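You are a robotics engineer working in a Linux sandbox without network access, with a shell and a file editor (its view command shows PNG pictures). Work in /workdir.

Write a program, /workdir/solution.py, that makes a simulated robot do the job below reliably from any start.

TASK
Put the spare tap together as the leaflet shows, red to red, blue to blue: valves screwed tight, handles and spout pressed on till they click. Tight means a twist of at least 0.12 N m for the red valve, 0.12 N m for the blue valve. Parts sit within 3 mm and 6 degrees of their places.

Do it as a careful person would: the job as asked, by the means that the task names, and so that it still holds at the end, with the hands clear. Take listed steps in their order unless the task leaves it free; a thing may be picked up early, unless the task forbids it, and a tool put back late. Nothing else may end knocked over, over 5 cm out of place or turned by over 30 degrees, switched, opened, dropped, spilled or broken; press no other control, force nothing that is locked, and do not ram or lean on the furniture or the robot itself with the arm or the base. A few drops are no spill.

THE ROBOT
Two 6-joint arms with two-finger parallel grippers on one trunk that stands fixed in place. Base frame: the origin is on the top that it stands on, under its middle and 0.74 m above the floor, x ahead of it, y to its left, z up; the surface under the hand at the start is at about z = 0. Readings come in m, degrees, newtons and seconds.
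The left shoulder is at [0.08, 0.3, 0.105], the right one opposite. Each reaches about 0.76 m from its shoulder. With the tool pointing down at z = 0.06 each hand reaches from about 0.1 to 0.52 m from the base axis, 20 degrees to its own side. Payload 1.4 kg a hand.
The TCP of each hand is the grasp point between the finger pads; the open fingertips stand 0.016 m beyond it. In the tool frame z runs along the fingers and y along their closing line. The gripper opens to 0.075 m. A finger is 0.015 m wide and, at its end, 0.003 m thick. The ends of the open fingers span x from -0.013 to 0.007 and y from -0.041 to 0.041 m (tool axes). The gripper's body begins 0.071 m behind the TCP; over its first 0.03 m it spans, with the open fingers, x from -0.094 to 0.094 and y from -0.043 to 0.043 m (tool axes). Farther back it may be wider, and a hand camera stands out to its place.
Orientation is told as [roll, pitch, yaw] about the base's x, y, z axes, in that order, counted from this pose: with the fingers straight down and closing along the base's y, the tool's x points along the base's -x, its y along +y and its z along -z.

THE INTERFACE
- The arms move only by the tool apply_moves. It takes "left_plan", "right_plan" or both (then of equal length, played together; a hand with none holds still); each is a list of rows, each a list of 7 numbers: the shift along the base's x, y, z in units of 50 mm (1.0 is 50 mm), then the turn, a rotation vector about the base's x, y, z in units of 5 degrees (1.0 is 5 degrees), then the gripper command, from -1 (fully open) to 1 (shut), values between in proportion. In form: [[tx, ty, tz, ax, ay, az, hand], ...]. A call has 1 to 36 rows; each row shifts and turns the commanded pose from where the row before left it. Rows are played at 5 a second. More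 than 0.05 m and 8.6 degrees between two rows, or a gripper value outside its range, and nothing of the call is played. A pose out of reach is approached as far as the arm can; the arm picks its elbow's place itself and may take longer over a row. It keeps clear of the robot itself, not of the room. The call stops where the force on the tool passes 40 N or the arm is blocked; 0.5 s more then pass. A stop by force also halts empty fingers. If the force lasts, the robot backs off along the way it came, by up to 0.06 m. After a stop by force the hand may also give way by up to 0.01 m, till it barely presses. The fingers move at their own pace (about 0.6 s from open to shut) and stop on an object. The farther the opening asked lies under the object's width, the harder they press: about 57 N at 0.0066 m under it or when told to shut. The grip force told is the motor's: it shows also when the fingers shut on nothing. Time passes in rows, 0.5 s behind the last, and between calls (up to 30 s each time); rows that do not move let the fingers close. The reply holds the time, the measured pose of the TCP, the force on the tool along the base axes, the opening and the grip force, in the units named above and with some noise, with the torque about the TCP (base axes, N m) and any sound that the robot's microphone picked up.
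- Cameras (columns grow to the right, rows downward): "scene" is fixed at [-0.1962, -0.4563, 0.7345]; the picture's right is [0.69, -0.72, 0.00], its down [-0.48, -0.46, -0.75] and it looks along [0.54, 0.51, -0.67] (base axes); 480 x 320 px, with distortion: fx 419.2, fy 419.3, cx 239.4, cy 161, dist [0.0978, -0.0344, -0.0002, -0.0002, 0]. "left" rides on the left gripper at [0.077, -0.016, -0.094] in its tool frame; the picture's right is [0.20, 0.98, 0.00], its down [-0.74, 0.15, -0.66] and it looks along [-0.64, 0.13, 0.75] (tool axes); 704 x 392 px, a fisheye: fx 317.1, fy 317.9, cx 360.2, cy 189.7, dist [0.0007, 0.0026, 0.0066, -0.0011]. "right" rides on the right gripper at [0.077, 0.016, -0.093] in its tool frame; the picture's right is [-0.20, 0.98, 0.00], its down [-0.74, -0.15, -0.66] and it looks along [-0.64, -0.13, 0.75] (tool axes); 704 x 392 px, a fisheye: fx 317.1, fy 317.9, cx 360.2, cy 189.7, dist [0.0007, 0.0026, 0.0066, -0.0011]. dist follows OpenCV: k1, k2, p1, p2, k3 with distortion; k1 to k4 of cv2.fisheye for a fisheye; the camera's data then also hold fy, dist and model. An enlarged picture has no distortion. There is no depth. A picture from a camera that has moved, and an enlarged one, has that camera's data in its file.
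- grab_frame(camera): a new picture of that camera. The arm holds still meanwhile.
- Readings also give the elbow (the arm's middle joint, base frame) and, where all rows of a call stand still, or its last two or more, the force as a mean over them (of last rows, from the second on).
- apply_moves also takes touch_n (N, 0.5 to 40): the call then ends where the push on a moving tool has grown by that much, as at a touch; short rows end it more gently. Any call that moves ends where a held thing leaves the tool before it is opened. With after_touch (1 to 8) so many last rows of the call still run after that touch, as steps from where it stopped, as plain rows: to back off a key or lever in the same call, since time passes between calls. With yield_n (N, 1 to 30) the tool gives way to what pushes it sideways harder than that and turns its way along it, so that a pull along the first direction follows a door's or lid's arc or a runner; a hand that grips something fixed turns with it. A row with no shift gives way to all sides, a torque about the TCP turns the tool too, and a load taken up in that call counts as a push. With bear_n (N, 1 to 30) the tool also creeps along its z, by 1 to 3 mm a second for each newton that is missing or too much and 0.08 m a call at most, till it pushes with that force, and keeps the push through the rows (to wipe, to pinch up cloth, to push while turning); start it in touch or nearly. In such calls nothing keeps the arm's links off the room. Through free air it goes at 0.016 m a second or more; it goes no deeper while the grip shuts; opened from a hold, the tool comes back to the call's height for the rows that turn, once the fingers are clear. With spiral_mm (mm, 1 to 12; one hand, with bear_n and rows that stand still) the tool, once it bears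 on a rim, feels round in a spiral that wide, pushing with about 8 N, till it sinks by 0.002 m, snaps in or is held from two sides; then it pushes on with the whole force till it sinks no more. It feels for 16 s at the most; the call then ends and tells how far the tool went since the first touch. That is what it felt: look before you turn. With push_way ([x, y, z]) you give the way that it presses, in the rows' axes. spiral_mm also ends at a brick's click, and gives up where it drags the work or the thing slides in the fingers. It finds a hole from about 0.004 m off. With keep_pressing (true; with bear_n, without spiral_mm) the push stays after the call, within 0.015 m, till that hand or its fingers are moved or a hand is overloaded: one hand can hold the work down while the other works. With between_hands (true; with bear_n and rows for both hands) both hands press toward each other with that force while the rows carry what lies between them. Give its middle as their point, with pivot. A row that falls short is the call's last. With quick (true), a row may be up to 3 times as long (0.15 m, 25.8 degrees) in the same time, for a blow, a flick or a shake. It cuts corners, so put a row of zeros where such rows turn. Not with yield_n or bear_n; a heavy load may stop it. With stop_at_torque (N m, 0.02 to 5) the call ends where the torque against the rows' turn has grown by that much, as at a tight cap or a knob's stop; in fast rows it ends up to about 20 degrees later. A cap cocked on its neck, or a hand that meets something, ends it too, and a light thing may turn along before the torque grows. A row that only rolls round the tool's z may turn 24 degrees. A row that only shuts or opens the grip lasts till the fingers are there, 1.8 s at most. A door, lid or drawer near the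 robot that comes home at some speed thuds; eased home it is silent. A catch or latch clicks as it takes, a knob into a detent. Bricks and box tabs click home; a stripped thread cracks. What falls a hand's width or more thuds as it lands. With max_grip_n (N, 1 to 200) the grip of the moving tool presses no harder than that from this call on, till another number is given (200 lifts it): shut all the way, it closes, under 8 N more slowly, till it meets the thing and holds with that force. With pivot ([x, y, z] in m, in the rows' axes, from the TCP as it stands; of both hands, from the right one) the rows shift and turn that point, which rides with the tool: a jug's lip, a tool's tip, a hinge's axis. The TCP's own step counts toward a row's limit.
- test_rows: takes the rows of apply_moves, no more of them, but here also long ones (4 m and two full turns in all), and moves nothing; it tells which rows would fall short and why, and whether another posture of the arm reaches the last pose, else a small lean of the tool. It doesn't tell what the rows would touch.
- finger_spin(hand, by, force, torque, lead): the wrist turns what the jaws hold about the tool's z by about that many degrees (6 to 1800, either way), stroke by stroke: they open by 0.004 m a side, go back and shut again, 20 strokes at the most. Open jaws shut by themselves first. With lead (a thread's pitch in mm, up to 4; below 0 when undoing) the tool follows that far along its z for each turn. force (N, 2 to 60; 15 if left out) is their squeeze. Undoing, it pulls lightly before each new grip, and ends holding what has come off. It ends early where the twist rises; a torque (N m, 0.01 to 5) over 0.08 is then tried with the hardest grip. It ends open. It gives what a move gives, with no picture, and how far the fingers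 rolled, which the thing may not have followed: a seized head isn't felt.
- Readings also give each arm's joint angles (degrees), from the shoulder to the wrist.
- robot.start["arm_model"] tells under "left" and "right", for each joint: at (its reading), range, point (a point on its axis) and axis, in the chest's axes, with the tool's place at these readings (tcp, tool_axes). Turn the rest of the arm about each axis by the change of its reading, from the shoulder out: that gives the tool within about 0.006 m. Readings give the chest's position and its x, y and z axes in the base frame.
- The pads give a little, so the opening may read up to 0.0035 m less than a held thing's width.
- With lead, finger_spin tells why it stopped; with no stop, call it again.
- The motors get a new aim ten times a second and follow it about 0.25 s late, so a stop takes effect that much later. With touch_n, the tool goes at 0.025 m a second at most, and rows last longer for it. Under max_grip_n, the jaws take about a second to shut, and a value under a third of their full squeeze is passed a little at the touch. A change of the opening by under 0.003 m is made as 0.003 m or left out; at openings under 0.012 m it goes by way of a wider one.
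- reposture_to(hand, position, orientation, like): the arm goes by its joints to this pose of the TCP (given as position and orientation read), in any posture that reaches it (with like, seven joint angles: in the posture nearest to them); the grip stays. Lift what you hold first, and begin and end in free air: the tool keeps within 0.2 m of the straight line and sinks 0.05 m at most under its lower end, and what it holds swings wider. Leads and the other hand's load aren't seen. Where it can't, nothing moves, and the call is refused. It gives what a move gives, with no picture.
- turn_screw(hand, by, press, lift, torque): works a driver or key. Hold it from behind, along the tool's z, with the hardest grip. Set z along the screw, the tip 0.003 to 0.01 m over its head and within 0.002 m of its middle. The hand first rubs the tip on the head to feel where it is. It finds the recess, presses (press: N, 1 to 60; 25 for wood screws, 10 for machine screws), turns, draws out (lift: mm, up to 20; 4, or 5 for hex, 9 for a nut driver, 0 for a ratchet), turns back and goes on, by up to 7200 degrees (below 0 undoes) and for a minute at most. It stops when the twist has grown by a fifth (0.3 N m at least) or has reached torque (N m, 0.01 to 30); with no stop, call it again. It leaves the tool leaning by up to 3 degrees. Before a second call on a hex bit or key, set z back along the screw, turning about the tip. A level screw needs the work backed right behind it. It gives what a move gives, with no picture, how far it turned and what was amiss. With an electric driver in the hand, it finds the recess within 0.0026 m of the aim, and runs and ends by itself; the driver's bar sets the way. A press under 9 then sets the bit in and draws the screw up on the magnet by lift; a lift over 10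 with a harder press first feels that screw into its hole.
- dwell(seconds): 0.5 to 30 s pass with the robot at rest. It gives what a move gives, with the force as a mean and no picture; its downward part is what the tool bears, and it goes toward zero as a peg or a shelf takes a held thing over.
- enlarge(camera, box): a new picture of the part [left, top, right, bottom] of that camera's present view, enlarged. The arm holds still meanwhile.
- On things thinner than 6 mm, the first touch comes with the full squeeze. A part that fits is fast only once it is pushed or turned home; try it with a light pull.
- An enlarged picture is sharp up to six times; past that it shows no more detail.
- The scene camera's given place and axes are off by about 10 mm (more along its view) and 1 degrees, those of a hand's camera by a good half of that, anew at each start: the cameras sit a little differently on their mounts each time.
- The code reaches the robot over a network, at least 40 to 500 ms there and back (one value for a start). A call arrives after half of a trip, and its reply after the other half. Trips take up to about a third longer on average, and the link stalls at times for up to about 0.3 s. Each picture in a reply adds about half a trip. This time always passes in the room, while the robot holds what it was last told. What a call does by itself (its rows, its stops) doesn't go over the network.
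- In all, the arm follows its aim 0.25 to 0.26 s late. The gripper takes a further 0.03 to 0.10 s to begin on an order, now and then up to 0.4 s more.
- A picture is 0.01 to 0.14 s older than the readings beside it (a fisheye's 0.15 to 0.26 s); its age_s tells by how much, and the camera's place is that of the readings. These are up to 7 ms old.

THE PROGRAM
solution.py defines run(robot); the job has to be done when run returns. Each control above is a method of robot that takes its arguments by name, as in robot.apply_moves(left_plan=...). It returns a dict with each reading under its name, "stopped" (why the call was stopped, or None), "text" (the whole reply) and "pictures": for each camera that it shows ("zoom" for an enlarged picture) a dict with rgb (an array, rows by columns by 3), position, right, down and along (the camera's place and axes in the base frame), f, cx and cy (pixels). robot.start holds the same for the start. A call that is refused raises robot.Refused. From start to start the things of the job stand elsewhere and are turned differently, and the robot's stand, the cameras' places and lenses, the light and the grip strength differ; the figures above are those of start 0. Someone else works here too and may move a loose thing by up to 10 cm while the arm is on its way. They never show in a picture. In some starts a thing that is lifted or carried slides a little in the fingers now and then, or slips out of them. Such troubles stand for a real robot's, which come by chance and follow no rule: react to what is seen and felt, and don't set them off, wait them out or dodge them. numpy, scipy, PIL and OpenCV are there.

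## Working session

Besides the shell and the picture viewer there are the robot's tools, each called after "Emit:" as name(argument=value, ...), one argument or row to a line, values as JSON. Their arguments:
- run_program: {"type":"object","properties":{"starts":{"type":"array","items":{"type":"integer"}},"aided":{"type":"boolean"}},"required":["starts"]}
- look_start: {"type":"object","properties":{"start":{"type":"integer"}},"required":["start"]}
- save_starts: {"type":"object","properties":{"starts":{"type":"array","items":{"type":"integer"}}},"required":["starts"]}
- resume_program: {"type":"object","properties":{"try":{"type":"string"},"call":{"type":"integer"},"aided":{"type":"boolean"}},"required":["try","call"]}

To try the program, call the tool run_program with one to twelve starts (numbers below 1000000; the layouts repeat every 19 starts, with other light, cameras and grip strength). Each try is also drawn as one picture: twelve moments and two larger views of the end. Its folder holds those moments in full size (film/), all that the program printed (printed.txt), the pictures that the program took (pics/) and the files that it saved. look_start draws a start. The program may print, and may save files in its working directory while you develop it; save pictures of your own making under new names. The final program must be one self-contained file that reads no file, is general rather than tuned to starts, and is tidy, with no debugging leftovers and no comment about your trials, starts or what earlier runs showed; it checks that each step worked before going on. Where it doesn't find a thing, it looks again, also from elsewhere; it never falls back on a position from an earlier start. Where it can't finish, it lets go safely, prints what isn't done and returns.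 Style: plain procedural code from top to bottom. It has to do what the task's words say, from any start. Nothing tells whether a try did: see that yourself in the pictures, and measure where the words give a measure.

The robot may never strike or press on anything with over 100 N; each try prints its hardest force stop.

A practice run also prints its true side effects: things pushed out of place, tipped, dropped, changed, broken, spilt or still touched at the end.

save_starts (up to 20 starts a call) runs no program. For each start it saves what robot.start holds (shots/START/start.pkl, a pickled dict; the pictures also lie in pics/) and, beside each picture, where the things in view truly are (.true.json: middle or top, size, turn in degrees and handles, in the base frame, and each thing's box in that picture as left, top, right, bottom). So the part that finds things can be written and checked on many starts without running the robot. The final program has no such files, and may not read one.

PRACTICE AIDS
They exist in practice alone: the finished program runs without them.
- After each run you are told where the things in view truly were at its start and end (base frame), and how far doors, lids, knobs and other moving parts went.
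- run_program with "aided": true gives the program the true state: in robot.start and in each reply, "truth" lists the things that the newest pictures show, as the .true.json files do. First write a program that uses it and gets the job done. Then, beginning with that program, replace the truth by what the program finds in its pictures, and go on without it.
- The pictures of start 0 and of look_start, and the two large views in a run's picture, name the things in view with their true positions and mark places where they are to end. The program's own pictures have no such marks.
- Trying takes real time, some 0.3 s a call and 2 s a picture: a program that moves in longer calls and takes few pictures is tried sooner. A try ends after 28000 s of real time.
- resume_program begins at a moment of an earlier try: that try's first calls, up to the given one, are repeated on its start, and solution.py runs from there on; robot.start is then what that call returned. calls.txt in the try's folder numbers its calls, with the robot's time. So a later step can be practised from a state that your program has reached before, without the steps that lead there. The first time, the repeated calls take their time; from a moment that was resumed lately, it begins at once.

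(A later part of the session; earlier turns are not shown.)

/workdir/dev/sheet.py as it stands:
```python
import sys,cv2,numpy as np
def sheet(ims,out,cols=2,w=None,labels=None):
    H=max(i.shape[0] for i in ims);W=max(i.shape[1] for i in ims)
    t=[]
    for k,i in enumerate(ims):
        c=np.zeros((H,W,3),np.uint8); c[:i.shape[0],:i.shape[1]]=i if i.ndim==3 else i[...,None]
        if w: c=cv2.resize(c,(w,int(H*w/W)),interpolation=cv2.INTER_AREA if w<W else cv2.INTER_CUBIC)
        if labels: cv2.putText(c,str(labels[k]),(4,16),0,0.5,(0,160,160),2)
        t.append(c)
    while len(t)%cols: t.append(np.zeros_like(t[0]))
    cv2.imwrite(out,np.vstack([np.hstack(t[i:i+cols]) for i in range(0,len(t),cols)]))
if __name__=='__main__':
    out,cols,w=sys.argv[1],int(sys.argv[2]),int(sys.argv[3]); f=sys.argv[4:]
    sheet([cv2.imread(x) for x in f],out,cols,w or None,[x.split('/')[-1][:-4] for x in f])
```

```bash
cd /workdir && cat src/d_arm.py src/e_calib.py
```

```text
# ---------------------------------------------------------------- the arms

DOWN = np.diag([-1.0, 1.0, -1.0])
UPPER_ARM, FOREARM, FOREARM_BEND, WRIST_LINK = 0.264, 0.2523, 13.75 * DEG, 0.074
WRIST_TO_TCP = np.array([0.0436, 0.0, 0.1665])
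# Joints: heading, shoulder, elbow, wrist pitch, wrist sway, roll.
LOWEST = np.array([-140, -60, 22, -86, -84, -116]) * DEG
HIGHEST = np.array([140, 110, 160, 87, 84, 116]) * DEG
OPEN = 0.075


def arm_base(hand):
    return np.array([0.06, 0.3 * SIDE[hand], 0.0])


def chain(hand, q):
    """Shoulder, elbow, wrist pitch joint and tool frame for any array of postures."""
    heading, a, b, c, sway, roll = np.moveaxis(q, -1, 0)
    out = np.stack([np.cos(heading), np.sin(heading), 0 * heading], -1)

    def link(length, lean):
        return length * (out * np.sin(lean)[..., None] + UP * np.cos(lean)[..., None])

    shoulder = arm_base(hand) + 0.02 * out + 0.105 * UP
    elbow = shoulder + link(UPPER_ARM, a)
    wrist = elbow + link(FOREARM, a + b - FOREARM_BEND)
    R = about(2, heading) @ about(1, a + b + c - np.pi) @ about(0, sway) @ DOWN @ about(2, roll)
    return shoulder, elbow, wrist, frame(wrist + link(WRIST_LINK, a + b + c) + R @ WRIST_TO_TCP, R)


def forward(hand, q):
    return chain(hand, q)[3]


def inverse(hand, T):
    """Postures for any array of tool frames; the elbow comes out straight where they are too far."""
    R = T[..., :3, :3]
    W = T[..., :3, 3] - R @ WRIST_TO_TCP - arm_base(hand)
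    heading = np.arctan2(W[..., 1], W[..., 0])
    A = about(2, -heading) @ R
    x, z = A[..., 0], A[..., 2]
    lean = wrap(np.arctan2(z[..., 0], z[..., 2]) - 2.0) + 2.0
    u = np.hypot(W[..., 0], W[..., 1]) - 0.02 - WRIST_LINK * np.sin(lean)
    v = W[..., 2] - 0.105 - WRIST_LINK * np.cos(lean)
    bend = np.arccos(np.clip((u * u + v * v - UPPER_ARM ** 2 - FOREARM ** 2) / (2 * UPPER_ARM * FOREARM), -1, 1))
    a = np.arctan2(u, v) - np.arctan2(FOREARM * np.sin(bend), UPPER_ARM + FOREARM * np.cos(bend))
    x0 = -about(1, lean - np.pi)[..., 0]
    roll = np.arctan2((np.cross(x0, x) * z).sum(-1), (x0 * x).sum(-1))
    b = bend + FOREARM_BEND
    return np.stack([heading, a, b, lean - a - b, np.arcsin(np.clip(z[..., 1], -1, 1)), roll], -1)


def joint_room(q):
    return np.minimum(q - LOWEST, HIGHEST - q).min(-1)


# ---------------------------------------------------------------- keeping clear

# Balls (x, y, z, radius in mm) that fill a finger, y from its pad, and the rest of the hand.
FINGER_BALLS = np.array([
    (4.5, 1.2, 15, 1.5), (-4.5, 1.2, 15.5, 1.5), (4.5, 2, 8, 2.2), (-3, 2, 8, 2.2), (-11, 2, 8, 2.2),
    (4, 2.5, 0, 3), (-7, 2.5, 0, 3), (-18, 2.5, 0, 3), (3, 3.5, -12, 4), (-12, 3.5, -12, 4), (-27, 3.5, -12, 4),
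    (0, 6, -26, 7), (-18, 6, -26, 7), (-36, 6, -26, 7), (-3, 9, -41, 10), (-26, 9, -41, 10), (-48, 9, -41, 10),
    (-5, 12, -59, 13), (-31, 12, -59, 13), (-57, 12, -59, 13), (-83, 12, -61, 13)]) * MM
BODY_BALLS = np.array(
    [(x, y, -77, 15) for x in (-7, -44, -81) for y in (-30, 0, 30)]
    + [(-82, 0, -97, 18), (-44, 0, -100, 31), (-44, 0, -132, 33), (-44, 0, -168, 40)]) * MM
CAMERA_BALLS = np.array([(5, 3, -116, 9), (25, 6, -112, 9), (45, 10, -108, 9), (64, 13, -104, 9), (85, 17, -100, 21)]) * MM


def hand_balls(hand, gap, load=None):
    """Balls round a hand and its load, the roomier the farther they are from the grasp point."""
    finger = FINGER_BALLS + [0, gap / 2, 0, 0]
    balls = np.vstack([finger, finger * [1, -1, 1, 1], BODY_BALLS, CAMERA_BALLS * [1, -SIDE[hand], 1, 1]])
    balls[:, 3] += 0.03 * np.maximum(-balls[:, 2], 0)
    return balls if load is None else np.vstack([balls, load])


def link_balls(shoulder, elbow, wrist):
    t = np.linspace(0, 1, 6)[:, None]
    upper = shoulder[..., None, :] * (1 - t) + elbow[..., None, :] * t
    fore = elbow[..., None, :] * (1 - t[1:]) + wrist[..., None, :] * t[1:]
    return np.concatenate([upper, fore], -2), np.array([50, 40, 36, 36, 40, 48, 52, 48, 42, 40, 42]) * MM


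def block(T, half, round_by=0.0, padding=0.0):
    """An obstacle: a box, rounded about its z and padded all over; with no half width it is a cylinder."""
    return inv(T), np.array(half, float), round_by, padding, T[:3, 3], norm(half) + round_by + padding


def drum(T, radius, bottom, top):
    return block(T @ frame([0, 0, (bottom + top) / 2 * MM]), (0, 0, (top - bottom) / 2 * MM), radius * MM)


def rod(a, b, radius):
    return block(frame((a + b) / 2, swing(UP, b - a + 1e-6)), (0, 0, norm(b - a) / 2), 0.0, radius)


def room_to(blocks, X, radii):
    """The smallest distance from balls to the obstacles, for each leading index of X; 0.1 stands for far."""
    room = np.full(X.shape[:-2], 0.1)
    low, high = X.reshape(-1, 3).min(0), X.reshape(-1, 3).max(0)
    for to_local, half, round_by, padding, centre, size in blocks:
        if norm(centre - np.clip(centre, low, high)) > size + 0.08:
            continue
        d = np.abs(X @ to_local[:3, :3].T + to_local[:3, 3]) - half
        x, y, z = d[..., 0], d[..., 1], d[..., 2]
        r = np.sqrt(np.maximum(x, 0) ** 2 + np.maximum(y, 0) ** 2) + np.minimum(np.maximum(x, y), 0) - round_by
        d = np.sqrt(np.maximum(r, 0) ** 2 + np.maximum(z, 0) ** 2) + np.minimum(np.maximum(r, z), 0)
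        room = np.minimum(room, (d - radii).min(-1) - padding)
    return room


def clearance(arm, q, balls, blocks, at_table=False):
    """How far a hand and its arm are from the obstacles and the table; at_table lets the fingers come down to it."""
    hand = arm["hand"]
    shoulder, elbow, wrist, T = chain(hand, q + deflection(hand, arm["errors"], q, 0))
    X = apply(T @ twist(arm["errors"][11:]), balls[:, :3])
    links, radii = link_balls(shoulder, elbow, wrist)
    room = np.minimum(room_to(blocks, X, balls[:, 3]), room_to(blocks, links[..., 2:, :], radii[2:]))
    far = balls[:, 2] < -0.035
    heights = X[..., 2] - balls[:, 3]
    room = np.minimum(room, heights[..., far].min(-1) if at_table else 0.55 * heights.min(-1))
    big = balls[:, 3] > 0.012
    own = np.concatenate([links[..., :7, :], shoulder[..., None, :] * [1, 1, 0.4]], -2)
    gaps = norm(X[..., big, None, :] - own[..., None, :, :], axis=-1) - balls[big, 3, None] - np.r_[radii[:7], 0.055]
    return np.minimum(room, np.where(gaps.min((-1, -2)) > 0.005, 1.0, -0.01))


def between(q0, q1, step=3 * DEG):
    return np.linspace(q0, q1, int(np.abs(q1 - q0).max() / step) + 2)


def find_path(arm, q0, q1, balls, blocks, margin=0.025):
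    """Postures to pass through from q0 to q1: straight if that is clear, else by two growing trees."""
    hand, ends = arm["hand"], np.array([q0, q1])
    places = forward(hand, ends)[:, :3, 3]
    at_ends = clearance(arm, ends, balls, blocks)
    at_ends = np.minimum(0.75 * at_ends, at_ends - 0.002)

    def clear(a, b):
        q = between(a, b)
        away = norm(forward(hand, q)[:, None, :3, 3] - places, axis=-1)
        return (clearance(arm, q, balls, blocks) > np.minimum((at_ends + 0.12 * away).min(1), margin)).all()

    if clear(q0, q1):
        return [q0, q1]
    rng = np.random.default_rng(0)
    trees = [[[q0]], [[q1]]]
    for trial in range(700):
        spread = min(0.15 + trial / 400, 0.8) * np.array([0.6, 1, 1, 1.2, 1, 1])
        aim = q0 + (q1 - q0) * rng.random() + rng.normal(size=6) * spread - np.array([0, 0.7, 0.5, 0, 0, 0]) * spread
        aim = np.clip(aim, LOWEST, HIGHEST)
        reached = []
        for tree in trees:
            branch = min(tree, key=lambda b: norm(b[-1] - aim))
            for part in (1, 0.3):
                q = branch[-1] + (aim - branch[-1]) * part
                if clear(branch[-1], q):
                    tree.append(branch + [q])
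                    if part == 1:
                        reached.append(tree[-1])
                    break
        if len(reached) == 2:
            path, short = reached[0] + reached[1][-2::-1], [q0]
            while len(path) > 1:
                k = next(k for k in range(len(path) - 1, 0, -1) if k == 1 or clear(path[0], path[k]))
                path = path[k:]
                short.append(path[0])
            return short
    raise Trouble(f"no clear way for the {hand} arm")


def rows_through(frames, grip, step=0.045, turn=8.2 * DEG):
    """Rows for apply_moves that lead through a close sequence of tool frames."""
    cost = [max(norm(b[:3, 3] - a[:3, 3]) / step, norm(rvec(b[:3, :3] @ a[:3, :3].T)) / turn) + 1e-6
            for a, b in zip(frames[:-1], frames[1:])]
    total = np.r_[0, np.cumsum(cost)]
    rows, last = [], frames[0]
    for s in np.linspace(0, total[-1], int(np.ceil(total[-1])) + 1)[1:]:
        k = min(np.searchsorted(total, s), len(cost)) - 1
        a, b, t = frames[k], frames[k + 1], (s - total[k]) / cost[k]
        T = frame(a[:3, 3] + t * (b[:3, 3] - a[:3, 3]), rot(t * rvec(b[:3, :3] @ a[:3, :3].T)) @ a[:3, :3])
        rows.append([*((T[:3, 3] - last[:3, 3]) / 0.05), *(rvec(T[:3, :3] @ last[:3, :3].T) / (5 * DEG)), grip])
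        last = T
    return [[float(v) for v in row] for row in rows]


# ---------------------------------------------------------------- where the hands truly are

# An arm's errors: joint zeros (6), sag per N m (4), play in the joints (1), seat of the hand (6).
USUAL_ERRORS = np.r_[[0] * 6, 0.11, 0.22, 0.3, 0.0, 0.1, [0] * 6] * DEG
ERROR_SPREAD = np.r_[np.array([1, 1, 1.5, 2, 1.5, 1.5, 0.04, 0.12, 0.3, 0.5, 0.12]) * DEG, [1.2 * MM] * 3, [0.4 * DEG] * 3]
SIGHTING_NOISE = np.diag(np.r_[[0.8 * MM] * 3, [0.15 * DEG] * 3] ** 2)


def weight_torques(hand, q):
    """Roughly what the arm's own weight puts on its shoulder, elbow, wrist pitch and wrist sway."""
    shoulder, elbow, wrist, T = chain(hand, q)
    sway = T[..., :3, 3] - T[..., :3, :3] @ WRIST_TO_TCP
    grip = T[..., :3, 3] + T[..., :3, :3] @ [-0.03, 0, -0.11]
    masses = [((shoulder + elbow) / 2, 1.2), ((elbow + wrist) / 2, 1.0), ((wrist + sway) / 2, 0.45), (grip, 1.0)]
    plane = about(2, q[..., 0]) @ about(1, q[..., 1:4].sum(-1) - np.pi)
    joints = [(shoulder, plane[..., 1]), (elbow, plane[..., 1]), (wrist, plane[..., 1]), (sway, plane[..., 0])]
    return np.stack([sum((np.cross(at - point, -9.8 * mass * UP) * axis).sum(-1) for at, mass in masses[k:])
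                     for k, (point, axis) in enumerate(joints)], -1)


def deflection(hand, errors, q, slack):
    sag = np.zeros(q.shape)
    sag[..., 1:5] = errors[6:10] * weight_torques(hand, q)
    return errors[:6] + sag - errors[10] * slack


def true_tool(hand, errors, q, slack):
    return forward(hand, q + deflection(hand, errors, q, slack)) @ twist(errors[11:])


def motor_posture(arm, T):
    """What the motors have to read for the hand to be truly at T, play left aside."""
    q = inverse(arm["hand"], T @ inv(twist(arm["errors"][11:])))
    guess = q - deflection(arm["hand"], arm["errors"], q, 0)
    return q - deflection(arm["hand"], arm["errors"], guess, 0)


def camera_mount(hand, cams):
    """The camera's true seat on the hand, from the open fingers in pictures whose poses are in the tool frame."""
    model = finger_edges(hand, OPEN)
    X, D = edges_in(cams[0], model, np.eye(4), 7)
    n = with_normals(cams[0], np.eye(4), X, D)[1]
    steps = np.arange(-24, 24.1, 1.2) * MM
    shifts = np.stack(np.meshgrid(steps, steps, steps), -1).reshape(-1, 3)
    shifts = shifts[norm(shifts, axis=1) < 0.03]
    uv = project(cams[0], X + shifts[:, None])
    score = np.mean([edge_scores(cam, uv, n, 1.5).mean(1) for cam in cams], 0) - 100 * (shifts ** 2).sum(1)
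    T = frame(shifts[score.argmax()])
    T = fit(cams, model, T, [0.01] * 3 + [0.4 * DEG] * 3, (3, 2, 1.5, 1.1), prior=np.eye(4))[0]
    return inv(T) @ cams[0]["T"]


def note_sighting(job, cam, T, H):
    arm = job["arms"][cam["hand"]]
    weight = np.linalg.cholesky(inv(inv(0.3 * H + np.eye(6)) + SIGHTING_NOISE)).T
    arm["sightings"].append((cam["q"], cam["slack"], inv(T) @ cam["tool"], weight))


def calibrate(job):
    """Finds the tap's place and both arms' errors that explain all sightings of the tap."""
    arms, n = list(job["arms"].values()), len(USUAL_ERRORS)
    seen = [[np.array(column) for column in zip(*arm["sightings"])] for arm in arms]

    def misfits(x):
        out = [x[3:]]
        for arm, sightings, scaled in zip(arms, seen, x[3:].reshape(2, n)):
            if sightings:
                q, slack, tool_from_tap, weight = sightings
                tool = true_tool(arm["hand"], USUAL_ERRORS + scaled * ERROR_SPREAD, q, slack)
                misfit = weight @ untwist(tool_from_tap @ inv(tool) @ flat(*x[:3]))[..., None]
                out.append((misfit / (1 + (misfit ** 2).sum(1, keepdims=True) / 20) ** 0.4).ravel())
        return np.concatenate(out)

    x = np.r_[job["tap"][:2, 3], yaw_of(job["tap"]), np.ravel([(a["errors"] - USUAL_ERRORS) / ERROR_SPREAD for a in arms])]
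    x = least_squares(misfits, x, x_scale=np.r_[0.01, 0.01, 0.02, np.ones(2 * n)], max_nfev=25, ftol=1e-4).x
    change, job["tap"] = flat(*x[:3]) @ inv(job["tap"]), flat(*x[:3])
    for poses in (job["parts"], job["things"]):
        poses.update({name: change @ T for name, T in poses.items()})
    for arm, scaled in zip(arms, x[3:].reshape(2, n)):
        arm["errors"] = USUAL_ERRORS + scaled * ERROR_SPREAD


def aim_camera(job, cam):
    """Sets a picture's pose by the best present knowledge of its arm."""
    arm = job["arms"][cam["hand"]]
    cam["tool"] = true_tool(cam["hand"], arm["errors"], cam["q"], cam["slack"])
    cam["T"] = cam["tool"] @ arm["mount"]
    cam["hidden"] = cam["blind"] | hand_mask(cam, cam["tool"], cam["gap"])
    return cam


def stands_level(T, within=0.04):
    return abs(T[2, 3]) < within and angle_between(T[:3, 2], UP) < within * 4


def in_view(cam, model, T):
    """The share of a shape's edges that lie in the picture."""
    X = outline(model, apply(inv(T), cam["T"][:3, 3]), 0.004)[0]
    return shows(cam, project(cam, apply(T, X))).mean()


def red_to_the_left(cam, T):
    """The tap's pose, turned so that the post with the red band is on its y axis."""
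    band = 0.0202 * about(2, np.arange(0, 360, 10) * DEG)[..., 0] + [0, 0, 0.065]
    redness = [sample(tint(cam, "red") - tint(cam, "blue"), project(cam, apply(T, band + [0, y, 0]))).sum() for y in (0.078, -0.078)]
    return T if redness[0] >= redness[1] else T @ flat(0, 0, np.pi)


def find_tap(job, cams):
    """Finds the tap in the pictures and calibrates the arms by it."""
    tried = []
    for cam in cams:
        for T in boards(cam, TAP_BOARD[:2], TAP_BOARD[2], 3):
            if in_view(cam, TAP, T) > 0.6:
                T, quality, _ = fit_anyhow(cam, TAP, T)
                if stands_level(T):
                    tried.append((quality, red_to_the_left(cam, T)))
    if not tried or max(quality for quality, _ in tried) < 0.5:
        raise Trouble("the tap isn't in sight")
    quality, T = max(tried, key=lambda found: found[0])
    job["tap"] = flat(*T[:2, 3], yaw_of(T))
    for reach, share in ((50, 0.9), (24, 0.8)):
        for arm in job["arms"].values():
            arm["sightings"] = []
        for cam in cams:
            if in_view(cam, TAP, job["tap"]) > 0.4:
                T, found, H = fit_anyhow(cam, TAP, job["tap"], reach)
                if found > share * min(quality, 0.65):
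                    note_sighting(job, cam, T, H)
        calibrate(job)
        for cam in cams:
            aim_camera(job, cam)
```

```bash
cd /workdir && cat src/f_find.py; for s in 7 8; do echo == $s; cat runs/017_start$s/printed.txt; grep -n -B3 "^seat" runs/017_start$s/log.txt | cut -c1-160; done
```

```text
# ---------------------------------------------------------------- finding the loose things

def tint(cam, colour):
    """How much each pixel looks like brass, red or blue, from 0 to 1."""
    if colour not in cam:
        red, yellow = cam["red"], cam["yellow"]
        value = {"brass": (yellow - 0.5) / 0.25, "red": (red - 0.3 - 0.5 * np.maximum(yellow, 0)) / 0.25,
                 "blue": (-yellow - 0.4 * red - 0.12) / 0.25}[colour]
        cam[colour] = np.clip(value, 0, 1) * ~cam["blind"]
    return cam[colour]


def blobs(cam, mask, z, smallest, largest):
    """Middles at height z of the patches in a mask whose area (square mm) is within the limits."""
    _, _, stats, middles = cv2.connectedComponentsWithStats((mask & ~cam["hidden"]).astype(np.uint8))
    X = on_level(cam, middles[1:], z)
    area = stats[1:, cv2.CC_STAT_AREA] * (norm(X - cam["T"][:3, 3], axis=1) / cam["f"][0] / MM) ** 2
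    return [p for p in X[(area > smallest) & (area < largest)] if on_free_table(cam, p)]


def on_free_table(cam, p):
    u, v = np.clip(project(cam, p).round().astype(int), 0, np.array(cam["hidden"].shape[::-1]) - 1)
    return (GRID[0] < p[:2]).all() and (p[:2] < GRID[1]).all() and unit(p - cam["T"][:3, 3])[2] < -0.35 \
        and not cam["taken"][v, u]


def mark_taken(job, cam):
    """Notes the pixels in which no loose part is to be expected: the leaflet and the robot's feet."""
    cam["taken"] = np.zeros(cam["hidden"].shape, bool)
    if "leaflet" in job["things"]:
        cam["taken"] |= model_mask(cam, LEAFLET, job["things"]["leaflet"], 0)
    cam["taken"] |= model_mask(cam, [lathe((0, 0, 0), [(55, 0), (55, 70)]), lathe((0, 0, 0), [(25, 0), (25, 400)])], np.eye(4))
    for hand in HANDS:
        cam["taken"] |= model_mask(cam, [box((0, 0, 0), (42, 105, 3)), box((0, 0, 60), (42, 45, 60))], frame(arm_base(hand)))


def on_its_side(x, y, yaw, lean=6 * DEG):
    """A valve that lies with its middle at x, y and its stem toward yaw."""
    return flat(x, y, yaw, 0.012) @ frame(R=about(1, 90 * DEG + lean)) @ frame([0, 0, -0.031])


def on_table(T, z=0.0):
    return flat(*T[:2, 3], yaw_of(T), z)


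def valves_in(cam):
    body = [(0, y, z) for y in (-6, 0, 6) for z in (9, 16, 23, 30)] + [(0, 0, z) for z in range(41, 61, 3)]
    beside = [(0, y, z) for y in (-9, 9) for z in (46, 52, 58)] + [(0, y, z) for y in (-17, 17) for z in (8, 28)]
    points = np.array(body + beside + [(0, 0, -6), (0, 0, 68)]) * MM
    weights = np.r_[np.ones(len(body)), -np.ones(len(beside) + 2)] / len(body)
    marks = np.array([(x, y, z) for x in (-6, 0) for y in (-6, 0, 6) for z in (1, 3, 36)]) * MM
    shifts, yaws = np.arange(-14, 15, 2) * MM, np.arange(0, 360, 10) * DEG
    brass = cv2.morphologyEx((tint(cam, "brass") > 0.5).astype(np.uint8), cv2.MORPH_CLOSE, np.ones((3, 3))) > 0
    found = []
    for p in blobs(cam, brass, 0.012, 150, 1500):
        T = on_its_side(*np.meshgrid(p[0] + shifts, p[1] + shifts, yaws)).reshape(-1, 4, 4)
        score = sample(tint(cam, "brass"), project(cam, apply(T, points))) @ weights
        at_marks = project(cam, apply(T, marks))
        marked = {colour: sample(tint(cam, colour), at_marks).mean(1) for colour in COLOURS}
        k = (score + 0.5 * np.maximum(*marked.values())).argmax()
        colour = max(COLOURS, key=lambda c: marked[c][k])
        if score[k] > 0.45:
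            found.append({"T": T[k], "colour": colour, "score": score[k] * min(1.0, 0.2 + 4 * marked[colour][k])})
    return found


def handles_in(cam):
    found = []
    for colour in COLOURS:
        for p in blobs(cam, tint(cam, colour) > 0.5, 0.026, 90, 330):
            around = project(cam, p + 0.016 * about(2, np.arange(0, 360, 15) * DEG)[..., 0])
            if sample(tint(cam, "brass") + tint(cam, colour), around).mean() < 0.06:
                score, T = max((slide(cam, HANDLE, flat(*p[:2], yaw), 2) for yaw in np.arange(0, 90, 9) * DEG),
                               key=lambda pair: pair[0])
                found.append({"T": on_table(T), "colour": colour, "score": 0.4 + score})
    return found


def shrouds_in(cam):
    """Looks for the dark hole in a shroud's top, with bare grey table round about."""
    circle = about(2, np.arange(0, 360, 22.5) * DEG)[..., 0]
    width = int(0.016 * cam["f"][0] / max(cam["T"][2, 3] - 0.027, 0.05)) | 1
    light = cv2.GaussianBlur(cam["light"], (0, 0), width / 14)
    hollow = cv2.morphologyEx(light, cv2.MORPH_BLACKHAT, cv2.getStructuringElement(cv2.MORPH_ELLIPSE, (width, width)))
    v, u = np.nonzero((hollow > 0.25) & (light == cv2.erode(light, np.ones((5, 5)))) & ~cam["hidden"])
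    steps = np.arange(-3, 4) * MM
    nearby = np.stack(np.meshgrid(steps, steps, 0), -1).reshape(-1, 1, 3)
    found = []
    for p in on_level(cam, np.c_[u, v], 0.027):
        if not on_free_table(cam, p):
            continue
        hole, top = (sample(cam["light"], project(cam, p + nearby + r * circle)) for r in (0.003, 0.008))
        contrast = np.percentile(top, 30, axis=1) - hole.mean(1)
        p = p + nearby[contrast.argmax(), 0]
        around = project(cam, np.vstack([p + r * circle for r in (0.011, 0.03, 0.04)]))
        light, red, yellow = (sample(cam[name], around) for name in ("light", "red", "yellow"))
        grey = (np.abs(red) < 0.12) & (np.abs(yellow) < 0.15)
        even = np.abs(light[16:] - np.median(light[16:])) < 0.25
        if contrast.max() > 0.2 and grey[:16].mean() > 0.7 and (grey[16:] & even).mean() > 0.5:
            score, T = slide(cam, SHROUD, flat(*p[:2]), 2)
            found.append({"T": flat(*p[:2]), "colour": None, "score": min(contrast.max(), 0.6) + score})
    return [one for one in found if one is max((other for other in found if apart(one["T"], other["T"]) < 0.02),
                                               key=lambda other: other["score"])]


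def apart(A, B):
    return norm(A[:3, 3] - B[:3, 3])


FINDERS = {"valve": valves_in, "handle": handles_in, "shroud": shrouds_in}
MIDDLES = {"valve": frame([0, 0, 0.031]), "handle": frame([0, 0, 0.014]), "shroud": frame([0, 0, 0.014]),
           "spout": frame([0.04, 0, 0.07])}
COLOURS = ("red", "blue")


def agreed(job, cams, kind):
    """The things of one kind on which the pictures agree, the surest first."""
    seen = [{**one, "at": one["T"] @ MIDDLES[kind]} for cam in cams for one in FINDERS[kind](cam)]
    seen = [one for one in seen if room_to(fixtures(job), one["at"][None, :3, 3], 0.0) > 0]
    found = []
    while seen:
        best = max(seen, key=lambda one: one["score"])
        same = [one for one in seen if apart(one["at"], best["at"]) < 0.025]
        seen = [one for one in seen if apart(one["at"], best["at"]) >= 0.025]
        views = sum(shows(cam, project(cam, best["at"][:3, 3] + 0.02 * np.r_[np.eye(3), -np.eye(3)])).all()
                    and on_free_table(cam, best["at"][:3, 3]) for cam in cams)
        votes = sum(one["score"] for one in same if one["colour"] == best["colour"])
        middle = np.average([one["at"][:3, 3] for one in same], 0, [one["score"] ** 2 for one in same])
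        found.append({**best, "T": shifted(best["T"], middle - best["at"][:3, 3]),
                      "score": votes / (max(views, len(same)) + 1) ** 0.7})
    return sorted(found, key=lambda one: -one["score"])


def find_board(job, cams, model):
    """The pose of a wooden block other than the tap's board, or None."""
    half, tried = model[0]["half"], []
    for cam in cams:
        for T in boards(cam, half[:2], 2 * half[2], 3):
            if room_to(fixtures(job), raised(T, 0.01)[None, :3, 3], 0.0) > 0.02 and on_free_table(cam, T[:3, 3]):
                for turn in (0, np.pi)[:len(model)]:
                    fitted, quality, _ = fit([cam], model, T @ flat(0, 0, turn), ON_TABLE, (7, 5, 3, 1.5))
                    tried.append((quality * in_view(cam, model, fitted) ** 0.5, on_table(fitted)))
    scores = [sum(q ** 4 for q, B in tried if apart(A, B) < 0.015) * quality for quality, A in tried]
    return tried[np.argmax(scores)][1] if tried and tried[np.argmax(scores)][0] > 0.5 else None


ON_TABLE = [0.02, 0.02, 0.003, 0.7 * DEG, 0.7 * DEG, 8 * DEG]


def find_leaflet(cams):
    """The pose of the leaflet's easel: paper that is lighter and warmer than what lies round it."""
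    rim = [(0, y, 0, 1) for y in np.linspace(-0.19, 0.19, 10)]
    rim += [(s, side * 0.209, -side, 0) for side in (-1, 1) for s in np.linspace(0.02, 0.2, 6)]
    slope = np.array([0.5, 0, 0.866])
    edge, inward = (np.array([s * slope + [0, y, 0] for s, y in pairs])
                    for pairs in ([r[:2] for r in rim], [(r[3], r[2]) for r in rim]))
    T = flat(*np.meshgrid(np.arange(0.36, 0.58, 0.008), np.arange(-0.45, 0.5, 0.008), np.arange(-9, 10, 3) * DEG)).reshape(-1, 4, 4)
    score = 0
    for cam in cams:
        paper = cv2.dilate(cam["light"] + 2 * np.minimum(cam["yellow"], 0.12), np.ones((3, 3)))
        a, b = (project(cam, apply(T, edge + s * inward)) for s in (0.008, -0.012))
        score += (np.clip(sample(paper, a) - sample(paper, b), -0.3, 0.3) * (shows(cam, a) & shows(cam, b))).sum(1)
    return on_table(fit(cams, LEAFLET, T[score.argmax()], ON_TABLE, (7, 5, 3))[0])


def find_spout(cams, holder):
    """The spout that stands in the hole at one end of its holder."""
    poses = [holder @ flat(x, 0, yaw, 0.027) for x in (-0.07, 0.07) for yaw in np.arange(0, 360, 10) * DEG]
    cams = [cam for cam in cams if in_view(cam, HOLDER, holder) > 0.4]
    scores = [sum(slide(cam, SPOUT, T, 6)[0] ** 2 for cam in cams) for T in poses]
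    T, quality, _ = fit(cams, SPOUT, poses[np.argmax(scores)], [0.005, 0.005, 0.002, 2 * DEG, 2 * DEG, 8 * DEG], (5, 3.5, 2.5))
    return T, quality


def fixtures(job):
    """Obstacles for the tap, the holder and the other job's kit."""
    things, blocks = job["things"], [block(job["tap"], TAP_BOARD)]
    if "holder" in things:
        blocks.append(block(things["holder"], (0.1, 0.04, 0.027)))
    if "kit" in things:
        blocks += [block(things["kit"] @ flat(*at), half) for at, half in KIT]
    return blocks


KIT = [((0, 0), (0.075, 0.035, 0.027)), ((-0.04, 0), (0.012, 0.012, 0.063)), ((-0.13, 0), (0.016, 0.016, 0.023)),
       ((0.027, -0.032, 60 * DEG), (0.046, 0.013, 0.17)), ((0.05, 0.375), (0.21, 0.3, 0.105)), ((0.25, 0.26), (0.12, 0.3, 0.27))]


== 7
#266 red shroud: the red shroud doesn't sit as it should
#269 red shroud: the red shroud doesn't sit as it should
#272 red shroud: the red shroud doesn't sit as it should
#275 red shroud: the red shroud doesn't sit as it should
#278 red shroud: the red shroud doesn't sit as it should
#281 red shroud: the red shroud doesn't sit as it should
#284 red shroud: the red shroud doesn't sit as it should
#287 red shroud: the red shroud doesn't sit as it should
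#287 NOT DONE red shroud
#288 DONE ['red valve', 'blue valve']
55-   d025 fit tap q=0.70 n=504 moved [ 0.5 -0.7  0.8 -0.2  0.2  0.1]
56-   d026 fit valve q=0.78 n=149 moved [-0.1 -0.1 -0.1  0.3 -0.9 32.7]
57-   d027 fit valve q=0.74 n=613 moved [-0.1  0.5  0.6  0.1  0.2 -2.2]
58:seat red valve [-0.16  0.4   0.54  0.61 -0.54 -0.  ]
--
103-   d046 fit tap q=0.65 n=624 moved [ 1.  -0.8  0.2 -0.1 -0.1 -0.1]
104-   d047 fit valve q=0.76 n=149 moved [-0.9  0.3 -0.8  0.7  1.4  3.1]
105-   d048 fit valve q=0.75 n=624 moved [ 0.1 -0.2  0.6 -0.4 -0.8 -2.6]
106:seat blue valve [-0.73  0.12 -0.26  0.28  0.59 -0.  ]
--
141-   d071 fit tap q=0.73 n=392 moved [-3.9 -1.2 -0.2 -0.   0.9 -0.2]
142-   d072 fit shroud q=0.73 n=83 moved [-0.8  0.3  3.3  1.3  1.4  5. ]
143-   d073 fit shroud q=0.76 n=307 moved [ 1.1  0.5  0.3 -0.4 -2.  11.4]
144:seat red shroud [ 0.15  0.7   3.6   0.76 -0.3  -0.  ]
--
148-   d075 fit tap q=0.73 n=403 moved [-2.9 -1.3  0.3 -0.1  0.8 -0.1]
149-   d076 fit shroud q=0.72 n=72 moved [-0.3  0.   3.2  0.5  0.3  3.4]
150-   d077 fit shroud q=0.75 n=310 moved [ 0.5  0.7  0.8  0.2 -0.8  3.9]
151:seat red shroud [ 0.16  0.76  3.93  0.69 -0.38  0.  ]
--
155-   d079 fit tap q=0.72 n=408 moved [-1.3 -1.1  0.9 -0.2  0.5 -0.1]
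156-   d080 fit shroud q=0.71 n=72 moved [ -0.5   0.1   3.8   1.    0.5 -15.1]
157-   d081 fit shroud q=0.75 n=327 moved [  0.8   0.4  -0.1  -0.5  -0.9 -14.4]
158:seat red shroud [ 0.26  0.6   3.65  0.53 -0.7  -0.  ]
--
162-   d083 fit tap q=0.73 n=415 moved [-1.  -0.3  0.3 -0.2  0.4 -0. ]
163-   d084 fit shroud q=0.70 n=74 moved [-0.1 -0.2  3.8  0.6 -0.1 15.9]
164-   d085 fit shroud q=0.75 n=327 moved [ 0.3  0.9 -0.1  0.3 -0.3  7.1]
165:seat red shroud [ 0.15  0.68  3.64  0.99 -0.22  0.  ]
--
169-   d087 fit tap q=0.74 n=427 moved [-0.1 -0.4  0.6 -0.2  0.2  0. ]
170-   d088 fit shroud q=0.73 n=85 moved [-0.4 -0.2  3.7  0.4  0.7 -2.9]
171-   d089 fit shroud q=0.76 n=387 moved [ 0.4 -0.   0.3 -1.4 -0.5 -0.1]
172:seat red shroud [-0.02 -0.16  4.04 -0.95  0.19  0.  ]
--
176-   d091 fit tap q=0.72 n=422 moved [-0.4 -0.1  0.3 -0.1  0.3 -0. ]
177-   d092 fit shroud q=0.71 n=87 moved [-0.5 -0.5  3.7 -0.1  0.7 -5. ]
178-   d093 fit shroud q=0.76 n=389 moved [ 0.4  0.3 -0.  -0.9 -0.5 -0.9]
179:seat red shroud [-0.14 -0.16  3.65 -0.95  0.26 -0.  ]
--
183-   d095 fit tap q=0.73 n=420 moved [-0.1  0.1  0.2 -0.1  0.1  0. ]
184-   d096 fit shroud q=0.74 n=87 moved [ 0.  -0.6  3.8 -0.2 -0.1 -1.7]
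185-   d097 fit shroud q=0.70 n=376 moved [ 0.7  0.8  0.1  0.1 -1.1  2.3]
186:seat red shroud [ 0.64  0.22  3.89 -0.06 -1.22 -0.  ]
--
190-   d099 fit tap q=0.73 n=423 moved [ 0.2 -0.1  0.4 -0.1  0.2  0. ]
191-   d100 fit shroud q=0.73 n=87 moved [-0.5 -0.3  3.5  0.2  0.7  4.3]
192-   d101 fit shroud q=0.78 n=385 moved [-0.   0.3  0.5 -0.7  0.4 -3. ]
193:seat red shroud [-0.55  0.1   3.94 -0.53  1.05  0.  ]
== 8
#280 red shroud: the red shroud doesn't sit as it should
#352 red handle: the fingers missed the red handle
#388 red handle: the red handle doesn't sit as it should
#391 red handle: the red handle doesn't sit as it should
#394 red handle: the red handle doesn't sit as it should
#397 red handle: the red handle doesn't sit as it should
#400 red handle: the red handle doesn't sit as it should
#403 red handle: the red handle doesn't sit as it should
#406 red handle: the red handle doesn't sit as it should
#406 NOT DONE red handle
#407 DONE ['red valve', 'blue valve', 'red shroud', 'blue shroud']
43-   d018 fit tap q=0.71 n=316 moved [-0.4  0.5  0.4 -0.4  0.6  0. ]
44-   d019 fit valve q=0.72 n=209 moved [-0.4  0.4  1.9  3.  -1.3 30.7]
45-   d020 fit valve q=0.70 n=664 moved [-0.3 -0.6 -1.5 -2.2  0.2 -0.6]
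46:seat red valve [-0.66 -0.1   0.41  1.03 -0.36  0.  ]
--
105-   d048 fit tap q=0.69 n=551 moved [ 0.7  0.  -0.2  0.1 -0.2 -0.1]
106-   d049 fit valve q=0.68 n=158 moved [-1.3 -0.4  2.8  1.1 -0.6  4.4]
107-   d050 fit valve q=0.71 n=623 moved [ 1.4  0.4 -1.9 -0.9  0.  -0.7]
108:seat blue valve [ 0.14  0.03  0.85  0.24 -0.5   0.  ]
--
148-   d077 fit tap q=0.71 n=558 moved [-0.2  0.4 -0.3  0.2  0.   0. ]
149-   d078 fit shroud q=0.72 n=72 moved [ 0.4 -0.1  4.  -0.7  0.4  0.6]
150-   d079 fit shroud q=0.78 n=319 moved [ 0.1 -0.6 -1.   0.1  0.1 10.9]
151:seat red shroud [ 0.58 -0.63  2.99 -0.59  0.31  0.  ]
--
155-   d081 fit tap q=0.71 n=556 moved [ 0.   0.3 -0.1  0.3  0.1  0. ]
156-   d082 fit shroud q=0.70 n=71 moved [ 0.2  0.   3.4 -0.6  0.7  3.2]
157-   d083 fit shroud q=0.78 n=323 moved [ 0.2 -0.6 -0.6  0.1 -0.3  3.6]
158:seat red shroud [ 0.39 -0.53  2.79 -0.55  0.38  0.  ]
--
201-   d112 fit tap q=0.68 n=338 moved [ 0.5 -0.7  0.6 -1.2 -0.7  0. ]
202-   d113 fit shroud q=0.70 n=68 moved [ 2.5 -1.6  3.4  0.9  2.  -6.2]
203-   d114 fit shroud q=0.75 n=307 moved [-0.8 -0.6 -2.  -0.1 -0.3  9.1]
204:seat blue shroud [ 1.86 -1.76  1.46  0.57  1.83  0.  ]
--
248-   d141 fit tap q=0.70 n=252 moved [-0.2  0.1  0.3  0.2 -0.3  0. ]
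249-   d142 fit handle q=0.65 n=127 moved [ 1.3  1.2  7.2  2.2 -0.8 -3.6]
250-   d143 fit handle q=0.46 n=478 moved [ 1.   0.3 -2.3  1.1 -0.7 -0.4]
251:seat red handle [ 2.23  1.29  4.96  3.29 -1.41 -3.97]
--
255-   d145 fit tap q=0.69 n=257 moved [ 0.3 -0.6  0.1 -0.1 -0.5 -0. ]
256-   d146 fit handle q=0.68 n=132 moved [ 1.7  0.1  7.5  0.7 -1.6 -3.7]
257-   d147 fit handle q=0.45 n=481 moved [ 0.8  0.  -2.2 -0.3 -0.5 -0.6]
258:seat red handle [ 2.46  0.08  5.35  0.37 -2.09 -4.24]
--
262-   d149 fit tap q=0.70 n=255 moved [ 0.1 -0.6  0.5 -0.2 -0.5 -0.1]
263-   d150 fit handle q=0.66 n=142 moved [ 1.2  0.3  7.3  1.3 -0.1 -3.4]
264-   d151 fit handle q=0.44 n=532 moved [ 0.3 -0.2 -1.6 -0.6  0.5  1.4]
265:seat red handle [ 1.59  0.16  5.73  0.67  0.39 -2.  ]
--
269-   d153 fit tap q=0.70 n=255 moved [-0.1 -1.1  1.  -0.4 -0.4 -0.2]
270-   d154 fit handle q=0.66 n=148 moved [ 1.4 -0.2  7.   1.2 -0.6 -3.6]
271-   d155 fit handle q=0.46 n=483 moved [ 1.   0.1 -2.3 -0.2 -1.  -0.9]
272:seat red handle [ 2.27 -0.07  4.71  1.02 -1.62 -4.48]
--
276-   d157 fit tap q=0.69 n=254 moved [-0.9  0.3  0.4 -0.2 -0.3  0.1]
277-   d158 fit handle q=0.51 n=124 moved [ 3.2  0.9 -1.5  0.8 -2.7 -3.6]
278-   d159 fit handle q=0.39 n=502 moved [ 0.5 -0.3 -1.6 -0.9  0.4 -0.4]
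279:seat red handle [ 3.68  0.49 -3.11 -0.08 -2.34 -4.02]
--
283-   d161 fit tap q=0.70 n=258 moved [-0.9 -0.2  0.3 -0.1 -0.3 -0.2]
284-   d162 fit handle q=0.66 n=141 moved [ 1.2  0.3  7.4  1.1 -0.2 -3.7]
285-   d163 fit handle q=0.48 n=521 moved [ 0.5 -0.3 -1.4 -0.8  0.3 -1.1]
286:seat red handle [ 1.76  0.05  5.98  0.35 -0.   -4.79]
--
290-   d165 fit tap q=0.68 n=259 moved [-0.1  0.1  0.2 -0.1 -0.3  0. ]
291-   d166 fit handle q=0.66 n=141 moved [ 1.2  0.3  7.1  1.1 -0.  -3.7]
292-   d167 fit handle q=0.44 n=529 moved [-0.1 -0.1 -1.7 -0.3  0.9 -0.4]
293:seat red handle [ 1.21  0.28  5.42  0.72  0.84 -4.1 ]
```

```bash
cd /workdir && ls runs/017_start7 | head -20; python3 dev/sheet.py v/s.png 3 500 runs/017_start7/d071* runs/017_start7/d072* runs/017_start7/d073* runs/017_start8/d141* runs/017_start8/d142* runs/017_start8/d143*; sed -n 110,140p runs/017_start7/log.txt | cut -c1-220
```

```text
calls.txt
d001_018_tap.jpg
d002_018_valve.jpg
d003_019_valve.jpg
d004_019_spout.jpg
d005_023_valve.jpg
d006_024_valve.jpg
d007_026_valve.jpg
d008_027_valve.jpg
d009_031_valve.jpg
d010_032_valve.jpg
d011_034_tap.jpg
d012_034_valve.jpg
d013_035_valve.jpg
d014_040_tap.jpg
d015_040_valve.jpg
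d016_041_valve.jpg
d017_046_tap.jpg
d018_046_valve.jpg
d019_047_valve.jpg
   d051 fit shroud q=0.47 n=78 moved [-3.2 -0.6  2.2  0.2  0.4 -0. ]
red shroud {'opening': 0.066, 'width': 0.038, 'cost': 0.0, 'seats': True, 'score': 1.5607102092501322, 'hand': 'left', 'to_seat': True} [ 0.  0. -1.] [0.28 0.06 0.08]
   d052 fit shroud q=0.52 n=107 moved [-0.2  1.4  0.3 -0.8 -1.1 -3.9]
   d053 fit shroud q=0.68 n=409 moved [ 0.4  0.7 -0.4  0.9 -0.7  1.4]
   d054 fit shroud q=0.57 n=122 moved [-0.1 -0.7 -0.4 -0.6 -0.3  0. ]
   d055 fit shroud q=0.69 n=429 moved [-0.1  0.4  0.2  0.4  0.2  1.7]
gap 0.0376 0.038 [ 0.1 -0.7  0.6]
   d056 fit shroud q=0.50 n=92 moved [-0.   0.1 -0.7  0.1  0.  -0.2]
   d057 fit shroud q=0.43 n=335 moved [ 0.1  0.3  0.4 -0.   0.  -6.7]
   d058 fit tap q=0.71 n=377 moved [-1.6 -1.1  0.1 -0.2  0.5 -0.5]
   d059 fit shroud q=0.63 n=91 moved [ 0.4 -0.2 -0.7 -0.3  0.7 -0.3]
   d060 fit shroud q=0.66 n=333 moved [-0.1  0.2  0.7  0.  -0.5  0.7]
miss [ 1.24  3.09  7.42 -0.27 -0.48  0.48]
   d061 fit tap q=0.70 n=401 moved [-1.7 -1.6  0.9 -0.5  0.4 -0.4]
   d062 fit shroud q=0.66 n=91 moved [ 0.  -0.2 -0.5 -0.3  0.5 -0.1]
   d063 fit shroud q=0.65 n=333 moved [-0.1  0.2  0.5  0.3 -0.5 -0.2]
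miss [0.62 0.3  0.04 0.1  0.04 0.12]
   d064 fit tap q=0.70 n=399 moved [-1.4 -1.4  1.3 -0.5  0.3 -0.4]
   d065 fit shroud q=0.67 n=91 moved [ 0.1 -0.2 -0.5 -0.2  0.6  0.8]
   d066 fit shroud q=0.66 n=332 moved [-0.1  0.2  0.5  0.2 -0.5 -0. ]
miss [ 0.44  0.02 24.89  0.18  0.03  0.14]
   d067 fit tap q=0.70 n=472 moved [ 0.2 -0.   0.   0.1  0.3  0.2]
   d068 fit shroud q=0.67 n=92 moved [ 0.4 -0.3 -0.8 -0.5  1.3 -0.3]
   d069 fit shroud q=0.64 n=333 moved [-0.4  0.6  0.8  0.3 -1.4 -9.6]
miss [-0.78 -0.25  0.51 -0.75 -0.03 -0.79]
== mark lined_red_shroud call 260 t 482.5
   #261 left {'bear_n': 4} F [0.9, -2.1, 7.4] gap 0.0373 | 
   at [-1.39 -0.4   1.85 -1.06 -0.09 -0.77]
   at [-1.39 -0.4   1.85 -1.06 -0.09 -0.77]
== mark on_red_shroud call 263 t 489.6
   d070 fit tap q=0.73 n=391 moved [-4.6 -1.2 -0.6  0.1  1.  -0.2]
```

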